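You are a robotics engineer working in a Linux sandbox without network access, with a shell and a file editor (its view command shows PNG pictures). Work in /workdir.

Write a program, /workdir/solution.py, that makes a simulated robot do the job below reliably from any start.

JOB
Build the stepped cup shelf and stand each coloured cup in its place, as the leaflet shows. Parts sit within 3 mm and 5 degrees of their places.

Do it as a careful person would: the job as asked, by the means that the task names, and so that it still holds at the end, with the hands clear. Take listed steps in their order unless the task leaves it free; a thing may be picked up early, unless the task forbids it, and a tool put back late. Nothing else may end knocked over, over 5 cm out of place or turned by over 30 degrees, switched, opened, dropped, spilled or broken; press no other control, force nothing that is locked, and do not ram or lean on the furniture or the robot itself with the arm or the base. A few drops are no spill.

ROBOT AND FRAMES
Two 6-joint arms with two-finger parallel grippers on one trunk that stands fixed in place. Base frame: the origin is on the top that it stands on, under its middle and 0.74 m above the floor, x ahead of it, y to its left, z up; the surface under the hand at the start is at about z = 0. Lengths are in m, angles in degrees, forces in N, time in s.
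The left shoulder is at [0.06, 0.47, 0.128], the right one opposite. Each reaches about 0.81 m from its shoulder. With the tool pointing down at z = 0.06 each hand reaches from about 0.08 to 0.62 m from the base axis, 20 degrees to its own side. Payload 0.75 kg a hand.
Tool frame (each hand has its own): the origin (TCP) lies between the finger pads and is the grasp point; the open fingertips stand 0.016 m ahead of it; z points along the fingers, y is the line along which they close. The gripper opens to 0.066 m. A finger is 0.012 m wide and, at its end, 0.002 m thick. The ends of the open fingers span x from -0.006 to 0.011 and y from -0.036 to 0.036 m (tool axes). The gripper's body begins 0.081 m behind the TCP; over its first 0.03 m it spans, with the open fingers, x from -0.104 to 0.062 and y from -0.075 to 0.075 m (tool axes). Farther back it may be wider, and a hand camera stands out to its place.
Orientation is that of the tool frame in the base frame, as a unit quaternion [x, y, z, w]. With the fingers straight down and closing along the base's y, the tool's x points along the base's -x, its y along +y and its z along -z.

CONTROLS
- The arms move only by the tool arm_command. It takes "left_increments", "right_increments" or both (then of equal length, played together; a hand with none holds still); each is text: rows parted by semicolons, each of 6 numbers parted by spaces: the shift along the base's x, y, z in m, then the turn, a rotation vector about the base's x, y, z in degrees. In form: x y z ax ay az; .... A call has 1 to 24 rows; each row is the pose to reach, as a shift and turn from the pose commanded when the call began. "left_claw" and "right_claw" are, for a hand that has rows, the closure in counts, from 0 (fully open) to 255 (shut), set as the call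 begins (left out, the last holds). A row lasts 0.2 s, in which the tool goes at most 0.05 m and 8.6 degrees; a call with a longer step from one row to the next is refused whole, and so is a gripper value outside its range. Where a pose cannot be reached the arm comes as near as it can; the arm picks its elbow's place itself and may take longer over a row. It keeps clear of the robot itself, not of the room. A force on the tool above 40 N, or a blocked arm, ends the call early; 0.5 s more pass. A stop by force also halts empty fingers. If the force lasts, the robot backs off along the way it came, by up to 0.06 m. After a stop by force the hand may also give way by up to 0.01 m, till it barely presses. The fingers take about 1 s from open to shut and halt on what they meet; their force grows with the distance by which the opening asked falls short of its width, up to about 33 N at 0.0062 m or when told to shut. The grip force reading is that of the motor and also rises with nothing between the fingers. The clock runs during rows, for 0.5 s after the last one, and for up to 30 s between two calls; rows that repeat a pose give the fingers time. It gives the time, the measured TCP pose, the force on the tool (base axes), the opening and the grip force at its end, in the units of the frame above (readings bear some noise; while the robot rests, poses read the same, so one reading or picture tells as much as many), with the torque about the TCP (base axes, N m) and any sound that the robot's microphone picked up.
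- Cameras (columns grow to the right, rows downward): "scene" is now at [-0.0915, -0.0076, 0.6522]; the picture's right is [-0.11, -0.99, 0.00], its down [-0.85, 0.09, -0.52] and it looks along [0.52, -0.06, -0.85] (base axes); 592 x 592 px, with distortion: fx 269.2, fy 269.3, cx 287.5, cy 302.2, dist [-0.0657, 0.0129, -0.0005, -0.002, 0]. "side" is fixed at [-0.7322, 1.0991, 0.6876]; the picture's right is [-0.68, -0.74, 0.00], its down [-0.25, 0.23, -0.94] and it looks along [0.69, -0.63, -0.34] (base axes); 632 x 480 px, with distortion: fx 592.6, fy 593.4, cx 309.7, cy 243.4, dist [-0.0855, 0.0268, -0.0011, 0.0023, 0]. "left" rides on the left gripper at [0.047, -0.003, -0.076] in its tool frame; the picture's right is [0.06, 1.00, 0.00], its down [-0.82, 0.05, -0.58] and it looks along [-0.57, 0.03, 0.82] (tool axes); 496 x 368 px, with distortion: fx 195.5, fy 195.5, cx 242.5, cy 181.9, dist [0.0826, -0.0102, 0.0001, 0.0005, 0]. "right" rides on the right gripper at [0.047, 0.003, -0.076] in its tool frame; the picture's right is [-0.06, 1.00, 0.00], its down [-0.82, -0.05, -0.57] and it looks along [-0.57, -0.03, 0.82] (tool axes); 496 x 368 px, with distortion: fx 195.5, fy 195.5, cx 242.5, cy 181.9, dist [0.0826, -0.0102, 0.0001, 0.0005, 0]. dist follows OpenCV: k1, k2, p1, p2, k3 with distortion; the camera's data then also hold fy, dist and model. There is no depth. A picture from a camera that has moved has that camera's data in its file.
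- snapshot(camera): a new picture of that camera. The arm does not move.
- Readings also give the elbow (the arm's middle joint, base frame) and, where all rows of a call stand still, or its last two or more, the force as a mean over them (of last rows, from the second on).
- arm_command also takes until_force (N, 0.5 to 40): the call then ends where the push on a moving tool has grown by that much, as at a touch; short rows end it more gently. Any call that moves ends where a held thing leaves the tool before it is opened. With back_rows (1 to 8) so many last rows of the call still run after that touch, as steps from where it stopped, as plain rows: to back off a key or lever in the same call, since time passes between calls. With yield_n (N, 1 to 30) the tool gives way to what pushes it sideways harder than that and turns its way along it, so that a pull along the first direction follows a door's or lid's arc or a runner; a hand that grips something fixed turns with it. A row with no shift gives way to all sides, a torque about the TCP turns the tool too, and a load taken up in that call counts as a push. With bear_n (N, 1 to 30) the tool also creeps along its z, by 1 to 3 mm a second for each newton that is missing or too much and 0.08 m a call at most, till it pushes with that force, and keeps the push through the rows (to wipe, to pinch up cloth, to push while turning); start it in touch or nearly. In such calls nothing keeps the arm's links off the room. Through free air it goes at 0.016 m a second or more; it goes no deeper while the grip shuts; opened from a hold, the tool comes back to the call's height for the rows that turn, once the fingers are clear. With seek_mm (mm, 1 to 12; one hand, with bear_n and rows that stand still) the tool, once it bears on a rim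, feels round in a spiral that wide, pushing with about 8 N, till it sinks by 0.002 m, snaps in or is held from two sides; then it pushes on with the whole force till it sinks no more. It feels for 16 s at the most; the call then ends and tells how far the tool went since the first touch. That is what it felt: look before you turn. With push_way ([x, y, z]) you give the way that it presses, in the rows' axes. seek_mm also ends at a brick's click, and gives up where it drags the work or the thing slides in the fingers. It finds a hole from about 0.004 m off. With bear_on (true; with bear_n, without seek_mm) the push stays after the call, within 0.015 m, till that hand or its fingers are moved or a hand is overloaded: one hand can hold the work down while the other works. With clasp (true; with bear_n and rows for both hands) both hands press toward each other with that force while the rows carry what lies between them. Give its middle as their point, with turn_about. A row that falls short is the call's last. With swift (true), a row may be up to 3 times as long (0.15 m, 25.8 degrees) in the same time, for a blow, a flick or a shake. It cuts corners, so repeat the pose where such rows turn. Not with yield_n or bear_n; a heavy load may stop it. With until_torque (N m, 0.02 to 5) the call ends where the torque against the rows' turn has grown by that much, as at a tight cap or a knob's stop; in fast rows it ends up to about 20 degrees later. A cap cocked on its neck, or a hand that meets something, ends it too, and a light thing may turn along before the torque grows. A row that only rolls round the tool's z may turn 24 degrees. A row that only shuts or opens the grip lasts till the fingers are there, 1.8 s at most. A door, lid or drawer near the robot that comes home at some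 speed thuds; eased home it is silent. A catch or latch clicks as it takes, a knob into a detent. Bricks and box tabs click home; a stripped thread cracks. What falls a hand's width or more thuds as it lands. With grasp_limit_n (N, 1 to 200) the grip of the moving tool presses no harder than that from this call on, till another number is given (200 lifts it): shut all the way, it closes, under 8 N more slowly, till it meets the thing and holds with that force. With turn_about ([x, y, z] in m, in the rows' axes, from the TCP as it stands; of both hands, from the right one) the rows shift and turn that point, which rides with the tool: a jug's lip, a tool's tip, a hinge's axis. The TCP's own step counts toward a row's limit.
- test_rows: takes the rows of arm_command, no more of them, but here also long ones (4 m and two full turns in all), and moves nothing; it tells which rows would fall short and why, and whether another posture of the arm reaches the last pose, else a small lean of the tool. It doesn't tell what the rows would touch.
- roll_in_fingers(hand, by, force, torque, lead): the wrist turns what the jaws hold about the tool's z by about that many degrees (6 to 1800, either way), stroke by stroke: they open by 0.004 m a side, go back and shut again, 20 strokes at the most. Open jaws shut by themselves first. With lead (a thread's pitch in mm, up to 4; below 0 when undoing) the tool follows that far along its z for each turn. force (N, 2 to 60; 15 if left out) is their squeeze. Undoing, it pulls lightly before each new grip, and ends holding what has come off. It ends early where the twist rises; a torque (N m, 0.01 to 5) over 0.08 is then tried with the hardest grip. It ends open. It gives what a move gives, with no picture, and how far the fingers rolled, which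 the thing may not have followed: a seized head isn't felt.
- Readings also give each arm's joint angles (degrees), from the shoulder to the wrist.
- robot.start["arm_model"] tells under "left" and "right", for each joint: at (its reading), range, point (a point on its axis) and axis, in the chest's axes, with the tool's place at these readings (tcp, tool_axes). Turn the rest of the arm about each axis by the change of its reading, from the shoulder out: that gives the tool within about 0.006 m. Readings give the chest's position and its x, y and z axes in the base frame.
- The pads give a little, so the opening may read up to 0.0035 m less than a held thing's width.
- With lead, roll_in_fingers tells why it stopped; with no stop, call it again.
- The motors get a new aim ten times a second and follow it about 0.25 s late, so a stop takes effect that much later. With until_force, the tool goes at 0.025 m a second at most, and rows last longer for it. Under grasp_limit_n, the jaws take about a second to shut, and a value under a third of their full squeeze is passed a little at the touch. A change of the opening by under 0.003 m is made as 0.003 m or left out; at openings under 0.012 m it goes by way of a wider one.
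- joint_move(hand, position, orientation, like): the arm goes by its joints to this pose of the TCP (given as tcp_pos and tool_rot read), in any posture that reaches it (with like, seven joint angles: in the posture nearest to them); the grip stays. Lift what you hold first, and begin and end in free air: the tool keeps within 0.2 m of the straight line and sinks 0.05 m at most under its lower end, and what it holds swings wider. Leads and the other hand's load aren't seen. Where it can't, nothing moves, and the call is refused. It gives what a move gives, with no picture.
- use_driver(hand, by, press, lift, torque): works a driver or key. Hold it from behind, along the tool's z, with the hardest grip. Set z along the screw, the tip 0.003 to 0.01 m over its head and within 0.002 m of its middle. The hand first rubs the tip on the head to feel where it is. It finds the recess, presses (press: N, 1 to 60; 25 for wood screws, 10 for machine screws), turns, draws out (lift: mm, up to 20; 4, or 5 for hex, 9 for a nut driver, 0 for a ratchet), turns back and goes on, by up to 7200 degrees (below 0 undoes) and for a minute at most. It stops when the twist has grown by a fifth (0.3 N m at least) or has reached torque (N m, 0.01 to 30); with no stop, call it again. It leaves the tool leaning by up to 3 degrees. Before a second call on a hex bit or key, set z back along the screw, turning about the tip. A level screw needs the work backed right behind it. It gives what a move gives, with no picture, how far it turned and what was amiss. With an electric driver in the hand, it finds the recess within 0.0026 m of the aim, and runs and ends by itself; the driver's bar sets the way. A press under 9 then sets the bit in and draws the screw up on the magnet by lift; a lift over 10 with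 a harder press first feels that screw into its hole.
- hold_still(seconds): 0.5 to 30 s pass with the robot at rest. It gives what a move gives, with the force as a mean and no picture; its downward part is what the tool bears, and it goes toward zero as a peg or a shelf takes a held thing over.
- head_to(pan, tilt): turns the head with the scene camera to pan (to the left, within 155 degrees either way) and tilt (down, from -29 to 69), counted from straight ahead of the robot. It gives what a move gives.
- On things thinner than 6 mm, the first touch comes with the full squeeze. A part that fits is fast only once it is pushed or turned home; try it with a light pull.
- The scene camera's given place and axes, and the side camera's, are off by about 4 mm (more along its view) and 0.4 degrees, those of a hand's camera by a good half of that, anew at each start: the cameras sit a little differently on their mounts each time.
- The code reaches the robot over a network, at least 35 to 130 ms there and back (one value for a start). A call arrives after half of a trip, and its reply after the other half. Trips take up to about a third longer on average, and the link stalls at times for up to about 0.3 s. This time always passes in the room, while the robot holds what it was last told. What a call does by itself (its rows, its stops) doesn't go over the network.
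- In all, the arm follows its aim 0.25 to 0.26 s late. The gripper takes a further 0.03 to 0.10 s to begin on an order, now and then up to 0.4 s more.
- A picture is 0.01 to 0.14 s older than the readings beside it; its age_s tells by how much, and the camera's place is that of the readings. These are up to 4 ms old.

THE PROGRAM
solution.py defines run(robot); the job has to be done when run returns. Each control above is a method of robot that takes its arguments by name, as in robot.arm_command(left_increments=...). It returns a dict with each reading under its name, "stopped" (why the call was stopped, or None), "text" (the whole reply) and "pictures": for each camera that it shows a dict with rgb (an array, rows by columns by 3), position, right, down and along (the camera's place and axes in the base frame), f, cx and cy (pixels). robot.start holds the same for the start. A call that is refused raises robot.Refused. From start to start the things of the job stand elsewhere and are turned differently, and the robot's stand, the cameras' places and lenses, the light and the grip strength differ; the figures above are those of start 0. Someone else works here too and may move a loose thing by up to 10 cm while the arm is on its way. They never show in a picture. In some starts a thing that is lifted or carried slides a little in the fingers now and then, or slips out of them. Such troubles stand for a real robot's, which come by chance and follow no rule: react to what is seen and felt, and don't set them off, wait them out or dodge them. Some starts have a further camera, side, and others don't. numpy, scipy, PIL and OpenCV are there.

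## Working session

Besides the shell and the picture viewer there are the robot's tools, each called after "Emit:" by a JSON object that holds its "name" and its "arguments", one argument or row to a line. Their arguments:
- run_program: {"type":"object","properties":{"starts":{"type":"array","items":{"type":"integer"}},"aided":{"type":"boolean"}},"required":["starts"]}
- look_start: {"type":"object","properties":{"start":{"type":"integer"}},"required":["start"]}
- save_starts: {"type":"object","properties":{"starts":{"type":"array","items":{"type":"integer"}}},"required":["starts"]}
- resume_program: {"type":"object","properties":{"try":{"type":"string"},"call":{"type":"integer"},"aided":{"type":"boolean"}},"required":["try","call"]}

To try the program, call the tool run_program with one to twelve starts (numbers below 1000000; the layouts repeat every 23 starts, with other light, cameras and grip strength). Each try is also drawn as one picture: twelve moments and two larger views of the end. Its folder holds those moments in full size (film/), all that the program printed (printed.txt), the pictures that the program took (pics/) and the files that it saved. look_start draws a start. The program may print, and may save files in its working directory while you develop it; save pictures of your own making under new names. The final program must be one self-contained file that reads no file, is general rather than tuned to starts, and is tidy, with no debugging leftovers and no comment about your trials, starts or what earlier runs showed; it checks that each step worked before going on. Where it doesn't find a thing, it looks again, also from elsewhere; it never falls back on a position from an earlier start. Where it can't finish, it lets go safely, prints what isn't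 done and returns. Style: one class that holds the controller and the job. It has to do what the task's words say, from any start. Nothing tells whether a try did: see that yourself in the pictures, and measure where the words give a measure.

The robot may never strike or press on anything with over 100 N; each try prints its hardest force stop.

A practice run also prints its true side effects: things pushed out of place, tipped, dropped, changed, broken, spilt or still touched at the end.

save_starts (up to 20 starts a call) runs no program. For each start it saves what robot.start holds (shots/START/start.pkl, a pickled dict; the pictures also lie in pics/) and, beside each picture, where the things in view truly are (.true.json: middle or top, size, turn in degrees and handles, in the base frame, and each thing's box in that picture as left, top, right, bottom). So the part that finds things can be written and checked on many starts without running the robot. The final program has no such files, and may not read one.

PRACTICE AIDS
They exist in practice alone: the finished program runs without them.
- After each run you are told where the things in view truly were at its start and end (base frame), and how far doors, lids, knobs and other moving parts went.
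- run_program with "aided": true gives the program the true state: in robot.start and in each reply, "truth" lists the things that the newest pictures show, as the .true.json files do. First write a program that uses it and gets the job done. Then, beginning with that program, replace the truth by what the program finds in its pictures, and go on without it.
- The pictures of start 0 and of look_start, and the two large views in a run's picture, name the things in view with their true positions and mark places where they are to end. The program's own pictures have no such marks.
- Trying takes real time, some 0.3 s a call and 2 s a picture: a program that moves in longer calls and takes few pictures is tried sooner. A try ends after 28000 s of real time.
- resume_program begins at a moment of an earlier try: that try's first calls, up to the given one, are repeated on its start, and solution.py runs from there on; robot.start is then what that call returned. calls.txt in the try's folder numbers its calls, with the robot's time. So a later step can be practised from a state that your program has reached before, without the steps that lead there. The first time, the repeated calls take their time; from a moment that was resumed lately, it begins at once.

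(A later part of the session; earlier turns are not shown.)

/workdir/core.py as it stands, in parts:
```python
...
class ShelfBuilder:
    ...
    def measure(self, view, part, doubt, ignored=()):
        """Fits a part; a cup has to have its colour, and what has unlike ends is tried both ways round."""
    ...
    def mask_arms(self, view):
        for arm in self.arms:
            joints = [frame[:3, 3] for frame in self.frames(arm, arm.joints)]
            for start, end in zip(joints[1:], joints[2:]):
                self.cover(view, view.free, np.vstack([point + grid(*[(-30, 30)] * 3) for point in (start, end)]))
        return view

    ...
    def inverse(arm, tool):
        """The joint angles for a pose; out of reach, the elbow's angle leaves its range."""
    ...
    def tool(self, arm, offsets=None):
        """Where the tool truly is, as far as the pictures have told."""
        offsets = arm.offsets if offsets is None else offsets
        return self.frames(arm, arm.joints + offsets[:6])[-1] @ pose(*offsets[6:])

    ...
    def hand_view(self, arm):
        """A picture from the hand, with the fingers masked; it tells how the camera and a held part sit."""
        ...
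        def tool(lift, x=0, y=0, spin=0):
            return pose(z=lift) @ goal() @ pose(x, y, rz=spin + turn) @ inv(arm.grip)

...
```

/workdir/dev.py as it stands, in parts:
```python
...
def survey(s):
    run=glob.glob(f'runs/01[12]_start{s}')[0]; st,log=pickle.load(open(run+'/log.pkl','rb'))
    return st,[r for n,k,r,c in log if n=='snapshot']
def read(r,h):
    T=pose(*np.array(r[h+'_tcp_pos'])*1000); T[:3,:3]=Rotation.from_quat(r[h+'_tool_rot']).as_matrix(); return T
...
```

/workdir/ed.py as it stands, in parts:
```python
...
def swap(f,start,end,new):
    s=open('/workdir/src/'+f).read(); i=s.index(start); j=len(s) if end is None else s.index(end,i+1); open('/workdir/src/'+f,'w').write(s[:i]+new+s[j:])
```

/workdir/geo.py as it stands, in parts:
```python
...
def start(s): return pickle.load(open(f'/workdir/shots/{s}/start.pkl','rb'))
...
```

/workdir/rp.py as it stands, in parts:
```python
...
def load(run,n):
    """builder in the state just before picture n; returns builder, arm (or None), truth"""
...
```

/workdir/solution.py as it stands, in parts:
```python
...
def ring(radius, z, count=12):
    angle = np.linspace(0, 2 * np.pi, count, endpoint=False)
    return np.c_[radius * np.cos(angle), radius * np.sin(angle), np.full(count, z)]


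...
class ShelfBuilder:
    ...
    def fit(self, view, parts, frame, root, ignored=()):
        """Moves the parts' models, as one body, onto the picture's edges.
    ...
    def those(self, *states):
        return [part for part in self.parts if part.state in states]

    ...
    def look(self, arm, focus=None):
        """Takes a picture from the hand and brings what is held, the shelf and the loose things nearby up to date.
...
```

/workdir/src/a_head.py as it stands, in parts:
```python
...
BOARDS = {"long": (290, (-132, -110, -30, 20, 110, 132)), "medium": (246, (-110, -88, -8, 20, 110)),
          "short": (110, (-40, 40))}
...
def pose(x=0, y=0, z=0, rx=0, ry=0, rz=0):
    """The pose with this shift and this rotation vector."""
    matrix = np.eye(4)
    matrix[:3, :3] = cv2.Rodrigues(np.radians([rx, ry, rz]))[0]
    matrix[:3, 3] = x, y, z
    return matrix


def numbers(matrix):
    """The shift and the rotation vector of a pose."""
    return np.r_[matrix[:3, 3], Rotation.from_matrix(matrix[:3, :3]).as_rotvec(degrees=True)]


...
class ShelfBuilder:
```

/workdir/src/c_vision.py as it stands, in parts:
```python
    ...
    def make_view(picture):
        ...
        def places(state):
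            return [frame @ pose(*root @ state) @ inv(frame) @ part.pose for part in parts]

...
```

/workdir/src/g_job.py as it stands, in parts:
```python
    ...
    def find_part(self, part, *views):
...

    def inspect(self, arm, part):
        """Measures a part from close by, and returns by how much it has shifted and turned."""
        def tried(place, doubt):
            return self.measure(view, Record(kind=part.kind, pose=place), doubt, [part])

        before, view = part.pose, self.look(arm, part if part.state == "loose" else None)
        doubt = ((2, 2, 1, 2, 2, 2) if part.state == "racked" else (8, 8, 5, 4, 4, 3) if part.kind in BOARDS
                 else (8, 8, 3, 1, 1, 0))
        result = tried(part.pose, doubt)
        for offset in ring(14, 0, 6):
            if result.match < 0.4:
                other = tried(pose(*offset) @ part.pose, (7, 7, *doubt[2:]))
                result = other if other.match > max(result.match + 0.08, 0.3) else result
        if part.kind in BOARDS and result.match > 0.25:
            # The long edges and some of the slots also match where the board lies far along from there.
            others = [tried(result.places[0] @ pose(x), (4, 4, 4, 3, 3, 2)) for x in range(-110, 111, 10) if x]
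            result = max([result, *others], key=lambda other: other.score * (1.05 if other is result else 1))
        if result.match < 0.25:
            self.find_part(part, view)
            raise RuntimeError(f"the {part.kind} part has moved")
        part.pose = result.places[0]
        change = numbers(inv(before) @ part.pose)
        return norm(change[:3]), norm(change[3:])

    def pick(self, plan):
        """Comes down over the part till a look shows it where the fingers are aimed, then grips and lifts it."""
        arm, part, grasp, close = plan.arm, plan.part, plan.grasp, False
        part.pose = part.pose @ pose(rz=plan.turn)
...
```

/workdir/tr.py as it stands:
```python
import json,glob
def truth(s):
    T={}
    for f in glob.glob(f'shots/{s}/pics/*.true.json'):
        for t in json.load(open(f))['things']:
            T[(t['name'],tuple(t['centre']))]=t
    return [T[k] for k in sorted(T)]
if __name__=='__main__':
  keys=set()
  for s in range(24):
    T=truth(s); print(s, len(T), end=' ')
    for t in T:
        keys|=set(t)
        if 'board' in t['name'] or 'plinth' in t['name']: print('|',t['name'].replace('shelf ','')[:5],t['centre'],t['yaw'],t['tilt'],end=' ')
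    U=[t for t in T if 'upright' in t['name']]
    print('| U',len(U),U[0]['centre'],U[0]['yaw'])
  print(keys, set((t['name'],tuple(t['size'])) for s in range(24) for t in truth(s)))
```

```bash
cd /workdir && cat > t56.py <<'EOF'
from dev import *
import json
from PIL import Image
def pic(f):
    d=json.load(open(f[:-4]+'.json')); d['rgb']=np.array(Image.open(f).convert('RGB')); return d
def fresh(run):
    st=pickle.load(open('shots/0/start.pkl','rb'))
    B=ShelfBuilder(Record(start=st,Refused=KeyError,head_to=lambda **k:0))
    for a in B.arms: a.joints=B.inverse(a,pose(280,a.shoulder[1,3]*48/47,300,ry=180))
    return B
if __name__=='__main__':
  for run in sys.argv[1:]:
    B=fresh(run)
    f=sorted(glob.glob(f'runs/{run}/pics/*_scene.png'))[1]
    v=B.mask_arms(B.make_view(pic(f))); B.overviews=lambda:[v]
    B.survey()
    print(run,[(p.kind,numbers(p.pose)[[0,1,2,5]].round()) for p in B.parts if p.kind in BOARDS])
EOF
export OMP_NUM_THREADS=1 OPENBLAS_NUM_THREADS=1; python3 t56.py 028_start107; ls runs/028_start107/pics | grep png | tr '\n' ' '
```

```text
028_start107 [('long', array([ 368., -352.,   14.,  174.])), ('medium', array([ 435., -273.,   12.,    4.])), ('short', array([ 109., -151.,   12.,  127.]))]
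000_left.png 000_right.png 000_scene.png 000_side.png 008_scene.png 012_right.png 016_right.png 020_right.png 027_left.png 030_left.png 034_left.png 038_left.png 041_left.png 048_left.png 057_left.png 060_left.png 068_left.png 079_right.png 081_right.png 088_right.png 101_left.png 115_left.png 121_right.png 137_right.png 141_right.png 146_right.png 152_right.png 159_right.png 161_right.png 167_right.png 174_right.png 180_right.png 183_right.png 188_right.png 191_right.png 202_right.png 212_left.png 214_left.png 221_left.png 224_left.png 235_left.png 239_left.png 242_left.png 249_left.png 251_left.png 261_left.png 265_left.png 268_left.png 276_left.png 278_left.png 284_left.png 320_left.png 324_left.png 328_left.png 336_left.png 338_left.png 346_left.png 358_left.png 361_left.png 368_left.png 370_left.png 382_left.png 388_right.png 391_right.png 397_right.png 400_right.png 403_right.png 410_right.png 412_right.png 414_right.png 419_right.png 422_right.png 424_right.png 433_right.png 435_right.png 437_right.png 443_right.png 445_right.png 447_right.png 453_right.png 455_right.png 457_right.png 462_right.png 464_right.png 466_right.png 474_right.png 476_right.png 479_right.png 488_right.png 490_right.png 492_right.png 497_right.png 499_right.png 501_right.png 513_right.png 515_right.png 517_right.png 529_right.png 531_right.png 533_right.png 540_right.png 543_right.png 545_right.png 552_right.png 554_right.png 556_right.png 564_right.png 566_right.png 568_right.png 581_right.png 583_right.png 585_right.png 598_right.png 600_right.png 602_right.png 617_right.png 622_right.png 631_right.png 636_right.png 641_right.png 650_right.png 653_right.png 655_right.png 668_right.png 674_left.png 676_left.png 679_left.png 686_left.png 688_left.png 690_left.png 698_left.png 700_left.png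 702_left.png 705_scene.png 707_left.png 710_right.png 714_left.png 719_right.png 724_left.png 737_left.png 739_left.png 741_left.png 744_left.png 750_left.png 752_left.png 754_left.png 763_left.png 765_left.png 767_left.png 770_scene.png 772_left.png 775_right.png 779_left.png 784_right.png 789_left.png 803_left.png 805_left.png 815_right.png 817_right.png 827_left.png 832_left.png 834_left.png 836_left.png 838_left.png 840_left.png 842_left.png 844_left.png 846_left.png 852_left.png 857_left.png 859_left.png 861_left.png 864_left.png 866_left.png 868_left.png 875_left.png 877_left.png 
```

```bash
cd /workdir && cat rp.py t54.py; ls runs | sed 's/_start.*//' | sort | uniq -c; ls runs/027_start61 | head -20; du -sh runs; df -h . | tail -1
```

```text
from dev import *
SH=None
def pics(run):
    d=(glob.glob(f'runs/{run}') or glob.glob(f'runs/{run}*'))[0]; return [int(f[-8:-4]) for f in sorted(glob.glob(d+'/p[0-9]*.pkl'))]
def load(run,n):
    """builder in the state just before picture n; returns builder, arm (or None), truth"""
    global SH
    d=(glob.glob(f'runs/{run}') or glob.glob(f'runs/{run}*'))[0]; pic,st,T=pickle.load(open(f'{d}/p{n:04d}.pkl','rb'))
    B=ShelfBuilder.__new__(ShelfBuilder); SH=SH or B.make_shapes(); B.shapes=SH; B.__dict__.update(st)
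    B.robot=Record(snapshot=lambda camera:{'pictures':{camera:pic}}); B.picture=pic
    p=np.array(pic['position'])*1000
    arm=None if pic['rgb'].shape[0]==592 else min(B.arms,key=lambda a:norm((B.frames(a,a.joints)[-1]@a.mount)[:3,3]-p))
    return B,arm,T
def truepose(T,name,near=None):
    c=[t for t in T or [] if name in t['name']]
    if not c: return None
    t=min(c,key=lambda t:0 if near is None else norm(np.array(t['centre'])*1000-near))
    return pose(*np.array(t['centre'])*1000,rz=t['yaw'])
# true fit versus slid aliases for boards (loose close-ups and held)
from rp import *
import re
out=[]
for d in sorted(glob.glob('runs/02[56]*'))[int(sys.argv[1])::2]:
    run=d[5:]; L=open(d+'/log.txt').read()
    ns=sorted({int(m) for m in re.findall(r'\[(\d+) \d+\]    fit (?:long|medium|short) 1 ',L)})
    done={}
    for n in ns:
        try: B,arm,T=load(run,n)
        except FileNotFoundError: continue
        if arm is None: continue
        view=B.hand_view(arm); tool=B.tool(arm)
        c=[p for p in B.parts if p.kind in BOARDS and p.state in('held','loose') and norm((p.pose-tool)[:3,3])<110]
        if not c: continue
        part=min(c,key=lambda p:norm((p.pose-tool)[:3,3]))
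        key=(part.kind,part.state,part.pose[2,3]>60); done[key]=done.get(key,0)+1
        if done[key]>2: continue
        P=truepose(T,part.kind)
        if P is None: continue
        held=part.state=='held'
        res=[]
        base=part.pose if held else B.measure(view,part,(8,8,5,4,4,3)).places[0]
        for x in range(-120,121,10):
            m=Record(kind=part.kind,pose=base@pose(x))
            r=B.refit(view,[m],(4,.8,4,1,3,1),[part],tool@pose(z=8)) if held else B.measure(view,m,(4,4,4,3,3,2),[part])
            if r.count>20: res.append((norm((r.places[0]-P)[:2,3]),r.match,r.score,r.count))
        res=np.array(res); good=res[res[:,0]<8]; bad=res[res[:,0]>9.5]
        if len(good) and len(bad):
            print(run,n,part.kind,part.state,'true m%.2f s%.0f f%.2f | alias m%.2f s%.0f f%.2f'%(good[:,1].max(),good[:,2].max(),(good[:,2]/good[:,3]).max(),bad[:,1].max(),bad[:,2].max(),(bad[:,2]/bad[:,3]).max()),flush=True)
        else: print(run,n,part.kind,part.state,'none',res[res[:,1].argmax()])
      1 003
      1 004
      1 005
      1 006
      3 007
      1 008
      1 009
      2 010
     12 011
     11 012
      1 013
      8 014
      8 015
      1 016
      8 017
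     11 018
      6 019
      1 020
      4 021
      1 022
      1 023
      1 024
      3 025
     12 026
     12 027
     12 028
calls.pkl
calls.txt
film
film.png
log.txt
o0006.jpg
o0009.jpg
o0012.jpg
o0015.jpg
o0020.jpg
o0022.jpg
o0025.jpg
o0028.jpg
o0030.jpg
o0036.jpg
o0043.jpg
o0045.jpg
o0052.jpg
o0060.jpg
o0063.jpg
7.6G	runs
/dev/vda        252G  9.9G   72G  13% /
```

```bash
cd /workdir && cat > t57.py <<'EOF'
# own kind versus the other kind, in the head picture
from t56 import *
def best(B,v,kind,place,ign,xs,doubt):
    return max((B.measure(v,Record(kind=kind,pose=place@pose(x)),doubt,ign) for x in xs),key=lambda r:r.score)
runs=sorted(glob.glob('runs/02[5-8]*'))[int(sys.argv[1])::2]
for d in runs:
    run=d[5:]; B=fresh(run)
    f=sorted(glob.glob(f'runs/{run}/pics/*_scene.png'))[1]
    v=B.mask_arms(B.make_view(pic(f))); B.overviews=lambda:[v]
    try: B.survey()
    except RuntimeError as e: print(run,e); continue
    two=[p for p in B.parts if p.kind in('long','medium')]
    o=run
    for p in two:
        r={k:best(B,v,k,p.pose,[p],(-22,0,22),(5,5,6,4,4,3)) for k in('long','medium')}
        o+=f' | {p.kind}: '+' '.join('%s s%.0f m%.2f'%(k[0],x.score,x.match) for k,x in r.items())
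    print(o,flush=True)
EOF
export OMP_NUM_THREADS=1 OPENBLAS_NUM_THREADS=1; (timeout 560 python3 t57.py 0 > v/a0.txt &  timeout 560 python3 t57.py 1 > v/a1.txt; wait); sort v/a0.txt v/a1.txt
```

```text
025_start1 | long: l s75 m0.66 m s56 m0.44 | medium: l s44 m0.44 m s54 m0.64
025_start17 | long: l s53 m0.61 m s41 m0.49 | medium: l s50 m0.31 m s53 m0.44
025_start19 | long: l s52 m0.62 m s41 m0.54 | medium: l s22 m0.29 m s27 m0.63
026_start46 | long: l s29 m0.58 m s23 m0.42 | medium: l s20 m0.34 m s21 m0.47
026_start48 | long: l s32 m0.56 m s27 m0.52 | medium: l s62 m0.38 m s65 m0.52
026_start49 | long: l s51 m0.63 m s39 m0.50 | medium: l s58 m0.40 m s66 m0.58
026_start50 | long: l s67 m0.62 m s54 m0.49 | medium: l s43 m0.48 m s52 m0.57
026_start51 | long: l s41 m0.60 m s30 m0.52 | medium: l s21 m0.32 m s23 m0.46
026_start52 | long: l s47 m0.66 m s35 m0.54 | medium: l s30 m0.43 m s35 m0.54
026_start53 | long: l s60 m0.63 m s40 m0.34 | medium: l s21 m0.19 m s22 m0.34
026_start54 | long: l s68 m0.39 m s66 m0.53 | medium: l s37 m0.41 m s41 m0.51
026_start55 | long: l s35 m0.59 m s28 m0.48 | medium: l s18 m0.34 m s19 m0.46
026_start56 | long: l s33 m0.55 m s25 m0.44 | medium: l s42 m0.49 m s44 m0.65
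026_start57 | long: l s59 m0.68 m s43 m0.54 | medium: l s66 m0.37 m s74 m0.61
026_start58 | long: l s42 m0.61 m s34 m0.57 | medium: l s44 m0.20 m s51 m0.75
027_start48 | long: l s35 m0.58 m s23 m0.45 | medium: l s60 m0.34 m s65 m0.50
027_start56 | long: l s35 m0.58 m s26 m0.49 | medium: l s42 m0.49 m s45 m0.65
027_start59 | long: l s37 m0.55 m s30 m0.51 | medium: l s24 m0.34 m s26 m0.52
027_start60 | long: l s60 m0.58 m s43 m0.50 | medium: l s44 m0.50 m s54 m0.62
027_start61 | long: l s30 m0.55 m s21 m0.37 | medium: l s34 m0.53 m s38 m0.63
027_start62 | long: l s73 m0.63 m s50 m0.50 | medium: l s35 m0.45 m s41 m0.53
027_start63 | long: l s45 m0.66 m s34 m0.56 | medium: l s43 m0.27 m s51 m0.51
027_start64 | long: l s49 m0.65 m s36 m0.58 | medium: l s35 m0.51 m s40 m0.65
027_start65 | long: l s72 m0.61 m s47 m0.46 | medium: l s33 m0.32 m s40 m0.67
027_start66 | long: l s87 m0.67 m s60 m0.37 | medium: l s63 m0.33 m s71 m0.63
027_start67 | long: l s34 m0.56 m s24 m0.46 | medium: l s22 m0.43 m s25 m0.60
027_start68 | long: l s48 m0.55 m s33 m0.28 | medium: l s26 m0.32 m s25 m0.45
028_start100 | long: l s69 m0.66 m s71 m0.49 | medium: l s45 m0.38 m s49 m0.46
028_start101 | long: l s51 m0.63 m s40 m0.57 | medium: l s21 m0.35 m s25 m0.49
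028_start102 | long: l s32 m0.55 m s23 m0.41 | medium: l s39 m0.50 m s46 m0.68
028_start103 | long: l s42 m0.64 m s33 m0.54 | medium: l s36 m0.40 m s41 m0.60
028_start104 | long: l s48 m0.62 m s38 m0.51 | medium: l s45 m0.21 m s53 m0.72
028_start105 | long: l s38 m0.61 m s31 m0.53 | medium: l s25 m0.32 m s27 m0.52
028_start106 | long: l s47 m0.57 m s40 m0.37 | medium: l s24 m0.35 m s28 m0.55
028_start107 | long: l s35 m0.52 m s37 m0.60 | medium: l s27 m0.48 m s27 m0.47
028_start108 | long: l s60 m0.65 m s44 m0.54 | medium: l s27 m0.46 m s33 m0.55
028_start109 | long: l s40 m0.61 m s32 m0.53 | medium: l s34 m0.28 m s37 m0.53
028_start110 | long: l s39 m0.61 m s31 m0.53 | medium: l s30 m0.47 m s33 m0.55
028_start111 | long: l s59 m0.57 m s42 m0.47 | medium: l s27 m0.34 m s29 m0.60
```

```bash
cd /workdir && cat > t58.py <<'EOF'
# own kind versus the other kind in close-ups of loose boards
from rp import *
import re
for d in sorted(glob.glob('runs/02[5-7]*'))[int(sys.argv[1])::2]:
    run=d[5:]; L=open(d+'/log.txt').read()
    ns=[int(m) for m in re.findall(r'\[(\d+) \d+\]   inspect (?:long|medium) ',L)]
    o=run; last=-9; k=0
    for n in ns:
        k=k+1 if n-last<8 else 0; last=n
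        if k>1: continue
        try: B,arm,T=load(run,n)
        except FileNotFoundError: continue
        view=B.hand_view(arm); tool=B.tool(arm)
        part=min([p for p in B.parts if p.kind in('long','medium') and p.state=='loose'],key=lambda p:norm((p.pose-tool)[:3,3]))
        base=B.measure(view,part,(8,8,5,4,4,3),[part]).places[0]
        r={kind:max((B.measure(view,Record(kind=kind,pose=base@pose(x)),(4,4,4,3,3,2),[part]) for x in range(-60,61,10)),key=lambda r:r.score) for kind in('long','medium')}
        own=r.pop(part.kind); oth,=r.values()
        o+=f' |{part.kind[0]}{k} %.0f/%.0f=%.2f m%.2f/%.2f'%(own.score,oth.score,own.score/oth.score,own.match,oth.match)
    print(o,flush=True)
EOF
export OMP_NUM_THREADS=1 OPENBLAS_NUM_THREADS=1; (timeout 570 python3 t58.py 0 > v/a0.txt &  timeout 570 python3 t58.py 1 > v/a1.txt; wait); sort v/a0.txt v/a1.txt
```

```text
025_start1
025_start17
025_start19
026_start46
026_start48
026_start49
026_start50
026_start51
026_start52
026_start53
026_start54
026_start55
026_start56
026_start57
026_start58
027_start48
027_start56
027_start59
027_start60
027_start61
027_start62
027_start63
027_start64
027_start65
027_start66
027_start67
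027_start68
```

```bash
cd /workdir && grep -n -A8 "PICK long" runs/027_start61/log.txt | head -30
```

```text
184:[108 289] PICK long right lean 20 cost 0.28 [ 452.9 -271.1    9.6]
185-[110 297]   travel right [ 455.7 -270.9   72.5] room 23
186-[111 297]    fit medium 1 m0.54 n155 [-2.2  1.4  3.  -0.5 -0.8  0.8]
187-[111 297]   look right shelf False d2 off [ 0.8  0.3 -0.4 -1.1 -0.9  0.4  0.5 -0.3  0.2 -0.  -0.   0. ] w65.6
188-[111 297]    plinth true-est [-0.   1.2  0.  -1.3]
189-[111 297]    fit long 1 m0.65 n212 [ 3.2 -1.5  3.7 -0.5 -0.6  0.5]
190-[111 297]    fit long 1 m0.58 n210 [6.2 1.6 3.6 0.6 2.5 0.9]
191-[111 297]    measure long [(154.4, 47.5, 0.65), (125.8, 29.2, 0.58)]
192-[111 297]    fit long 1 m0.22 n283 [-1.2 -0.7 -3.4 -0.  -1.9  0.4]
--
612:[302 598] PICK long left lean 10 cost 0.11 [340.6  63.2   3.9]
613-[304 610]   travel left [340.1  64.   66.7] room 27
614-[305 610]    fit plinth 6 m0.39 n204 [ 0.3  3.2 -2.1  1.  -0.8  0.1]
615-[305 610]   look left shelf True d28 off [ 1.6  0.3  0.3 -1.6  1.1 -1.8  0.5 -1.  -1.7 -0.2  0.2 -0. ] w65.9
616-[305 610]    plinth true-est [-1.4  2.1  0.  -1.5]
617-[305 610]    fit long 1 m0.57 n213 [ 0.7 -0.   0.6 -1.2 -0.4 -0.4]
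618-[305 610]    fit long 1 m0.51 n210 [ 8.9  0.1 -0.2  1.7  2.6 -0.1]
619-[305 610]    measure long [(146.5, 48.2, 0.57), (116.0, 28.0, 0.51)]
620-[305 610]    fit long 1 m0.24 n253 [-2.  -0.2 -0.7 -0.6 -0.3  0.1]
```

```bash
cd /workdir && sed -i 's/r.\\\[(\\d+) \\d+\\\]   inspect (?:long|medium) .,L)\]/r"\\[(\\d+) \\d+\\]    measure (?:long|medium) ",L)]; ns=sorted(set(ns))/' t58.py && grep -n "ns=" t58.py && sed -i 's/        view=B.hand_view(arm); tool=B.tool(arm)/        if arm is None: continue\n        view=B.hand_view(arm); tool=B.tool(arm)/' t58.py
export OMP_NUM_THREADS=1 OPENBLAS_NUM_THREADS=1; (timeout 570 python3 t58.py 0 > v/a0.txt &  timeout 570 python3 t58.py 1 > v/a1.txt; wait); sort v/a0.txt v/a1.txt
```

```text
6:    ns=[int(m) for m in re.findall(r"\[(\d+) \d+\]    measure (?:long|medium) ",L)]; ns=sorted(set(ns))
025_start1 |l0 143/118=1.21 m0.54/0.52 |m0 194/160=1.22 m0.69/0.62 |l0 150/127=1.18 m0.61/0.51 |m0 150/122=1.23 m0.58/0.45
025_start17 |l0 164/135=1.21 m0.58/0.52 |l1 151/124=1.22 m0.54/0.50 |m0 178/150=1.19 m0.71/0.51 |m1 157/130=1.20 m0.64/0.55
025_start19 |m0 140/122=1.16 m0.54/0.50 |m1 141/120=1.18 m0.54/0.47 |l0 157/111=1.41 m0.64/0.58 |m0 140/114=1.22 m0.54/0.42
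026_start46 |l0 167/107=1.56 m0.63/0.45 |l1 157/115=1.36 m0.62/0.27 |m0 161/124=1.30 m0.61/0.60 |m1 151/122=1.23 m0.60/0.43
026_start48 |l0 132/112=1.18 m0.45/0.43 |l1 136/115=1.18 m0.51/0.48 |m0 85/85=1.00 m0.35/0.24 |m1 85/85=1.00 m0.36/0.46 |m0 82/96=0.86 m0.33/0.17 |m0 58/58=1.00 m0.31/0.32 |m0 63/65=0.97 m0.27/0.26 |m0 49/49=1.00 m0.26/0.24 |m0 66/67=0.99 m0.20/0.20 |m0 108/83=1.31 m0.38/0.35
026_start49 |l0 147/124=1.19 m0.51/0.49 |m0 162/134=1.20 m0.66/0.56
026_start50 |l0 142/117=1.21 m0.68/0.47 |l1 163/137=1.19 m0.72/0.51 |m0 137/111=1.24 m0.54/0.36
026_start51 |m0 104/80=1.30 m0.45/0.39 |l0 144/104=1.39 m0.58/0.52 |m0 124/101=1.23 m0.44/0.36
026_start52 |l0 153/127=1.20 m0.60/0.50 |m0 170/133=1.28 m0.61/0.38
026_start53 |l0 151/103=1.46 m0.64/0.50 |l0 27/26=1.04 m0.04/0.05 |l0 157/121=1.30 m0.59/0.32 |l0 141/104=1.36 m0.47/0.30 |m0 185/159=1.16 m0.64/0.49 |m1 157/130=1.21 m0.71/0.39
026_start54 |l0 155/108=1.44 m0.61/0.55 |m0 129/102=1.27 m0.61/0.54 |m1 130/105=1.25 m0.62/0.55 |l0 147/106=1.40 m0.55/0.52 |m0 142/115=1.23 m0.60/0.50
026_start55 |l0 150/100=1.51 m0.56/0.33 |m0 136/107=1.27 m0.52/0.31 |m1 144/111=1.30 m0.54/0.33
026_start56 |l0 177/145=1.22 m0.56/0.29 |m0 126/99=1.27 m0.49/0.38
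026_start57 |l0 161/112=1.43 m0.62/0.56 |m0 134/105=1.27 m0.64/0.59 |m0 148/124=1.19 m0.61/0.43
026_start58 |l0 148/99=1.49 m0.58/0.45 |l1 142/100=1.42 m0.57/0.52 |m0 9/11=0.82 m0.03/0.04 |m0 103/80=1.29 m0.45/0.27
027_start48 |l0 137/117=1.17 m0.49/0.47 |l1 135/113=1.19 m0.49/0.47 |m0 126/104=1.21 m0.52/0.36 |m1 124/100=1.24 m0.47/0.38
027_start56 |l0 162/121=1.34 m0.58/0.28 |l1 167/126=1.33 m0.59/0.25 |m0 120/96=1.24 m0.48/0.34 |m1 126/100=1.26 m0.50/0.34
027_start59 |l0 160/133=1.20 m0.57/0.51 |l1 154/126=1.22 m0.56/0.52 |m0 142/119=1.19 m0.56/0.48 |m1 148/123=1.20 m0.58/0.46
027_start60 |l0 141/116=1.21 m0.56/0.48 |l1 148/121=1.23 m0.55/0.49 |l0 139/115=1.21 m0.52/0.49 |l1 144/120=1.20 m0.51/0.45 |m0 135/108=1.25 m0.55/0.53 |m1 138/112=1.23 m0.52/0.45
027_start61 |l0 155/123=1.26 m0.65/0.46 |l1 154/127=1.21 m0.65/0.46 |l0 147/116=1.26 m0.57/0.49 |l1 153/124=1.23 m0.58/0.47 |m0 160/131=1.22 m0.60/0.44 |m1 161/131=1.23 m0.59/0.42 |m0 147/120=1.23 m0.59/0.49 |m1 159/129=1.23 m0.59/0.41 |m0 144/112=1.29 m0.61/0.37 |m1 154/120=1.29 m0.60/0.37
027_start62 |m0 154/133=1.15 m0.71/0.40 |m1 161/135=1.19 m0.68/0.34 |l0 160/105=1.52 m0.61/0.53 |l1 166/114=1.46 m0.63/0.56 |m0 137/111=1.23 m0.49/0.45 |m1 150/121=1.24 m0.50/0.45
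027_start63 |l0 186/140=1.33 m0.70/0.32 |l1 158/116=1.37 m0.57/0.32 |m0 158/126=1.25 m0.61/0.37 |m1 159/126=1.26 m0.59/0.34
027_start64 |l0 162/116=1.39 m0.61/0.27 |l1 166/121=1.37 m0.61/0.28 |m0 161/130=1.24 m0.64/0.34 |m1 167/135=1.24 m0.64/0.36
027_start65 |m0 132/109=1.22 m0.56/0.36 |m1 138/113=1.23 m0.55/0.31 |l0 149/105=1.41 m0.59/0.53 |l1 147/107=1.38 m0.56/0.52 |m0 146/117=1.25 m0.66/0.47 |m1 161/130=1.24 m0.69/0.48
027_start66 |l0 145/101=1.43 m0.56/0.48 |l1 156/109=1.43 m0.57/0.52 |l0 150/124=1.21 m0.64/0.47 |l1 156/127=1.23 m0.61/0.46 |m0 159/121=1.31 m0.61/0.36 |m1 169/135=1.25 m0.62/0.35
027_start67 |l0 137/113=1.21 m0.53/0.47 |l1 135/109=1.24 m0.53/0.46 |m0 122/93=1.31 m0.46/0.35 |m1 148/115=1.30 m0.53/0.40
027_start68 |l0 130/87=1.50 m0.47/0.41 |l1 145/97=1.49 m0.53/0.47 |l0 141/115=1.23 m0.57/0.43 |l1 142/117=1.21 m0.55/0.44 |m0 129/103=1.25 m0.50/0.44 |m1 133/106=1.26 m0.48/0.32
```

```bash
cd /workdir && cat > e1.py <<'EOF'
from ed import *
swap('g_job.py','    def inspect(self, arm, part):','        if result.match < 0.25:\n            self.find_part(part, view)','''    def inspect(self, arm, part):
        """Measures a part from close by, and returns by how much it has shifted and turned."""
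        def tried(kind, place, doubt):
            return self.measure(view, Record(kind=kind, pose=place), doubt, [part])

        def best_along(kind, place):
            fits = [tried(kind, place @ pose(x), (4, 4, 4, 3, 3, 2)) for x in range(-110, 111, 10)]
            return max(fits, key=lambda fit: fit.score)

        before, view = part.pose, self.look(arm, part if part.state == "loose" else None)
        doubt = ((2, 2, 1, 2, 2, 2) if part.state == "racked" else (8, 8, 5, 4, 4, 3) if part.kind in BOARDS
                 else (8, 8, 3, 1, 1, 0))
        result = tried(part.kind, part.pose, doubt)
        for offset in ring(14, 0, 6):
            if result.match < 0.4:
                other = tried(part.kind, pose(*offset) @ part.pose, (7, 7, *doubt[2:]))
                result = other if other.match > max(result.match + 0.08, 0.3) else result
        if part.kind in BOARDS and result.match > 0.25:
            # The long edges and some of the slots also match if the board lies far along from there, or is another.
            other = best_along(part.kind, result.places[0])
            result = other if other.score > 1.05 * result.score else result
            for twin in (twin for twin in self.those("loose") if {twin.kind, part.kind} == {"long", "medium"}):
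                other = best_along(twin.kind, result.places[0])
                if other.score > 1.08 * result.score and other.match > 0.35:
                    part.pose, twin.pose = twin.pose, other.places[0]
                    raise RuntimeError("the long and the medium board have been taken for each other")
''')
EOF
python3 e1.py && python3 mk.py && python3 -c "import ast;ast.parse(open('solution.py').read())"
```

```text
(no output)
```

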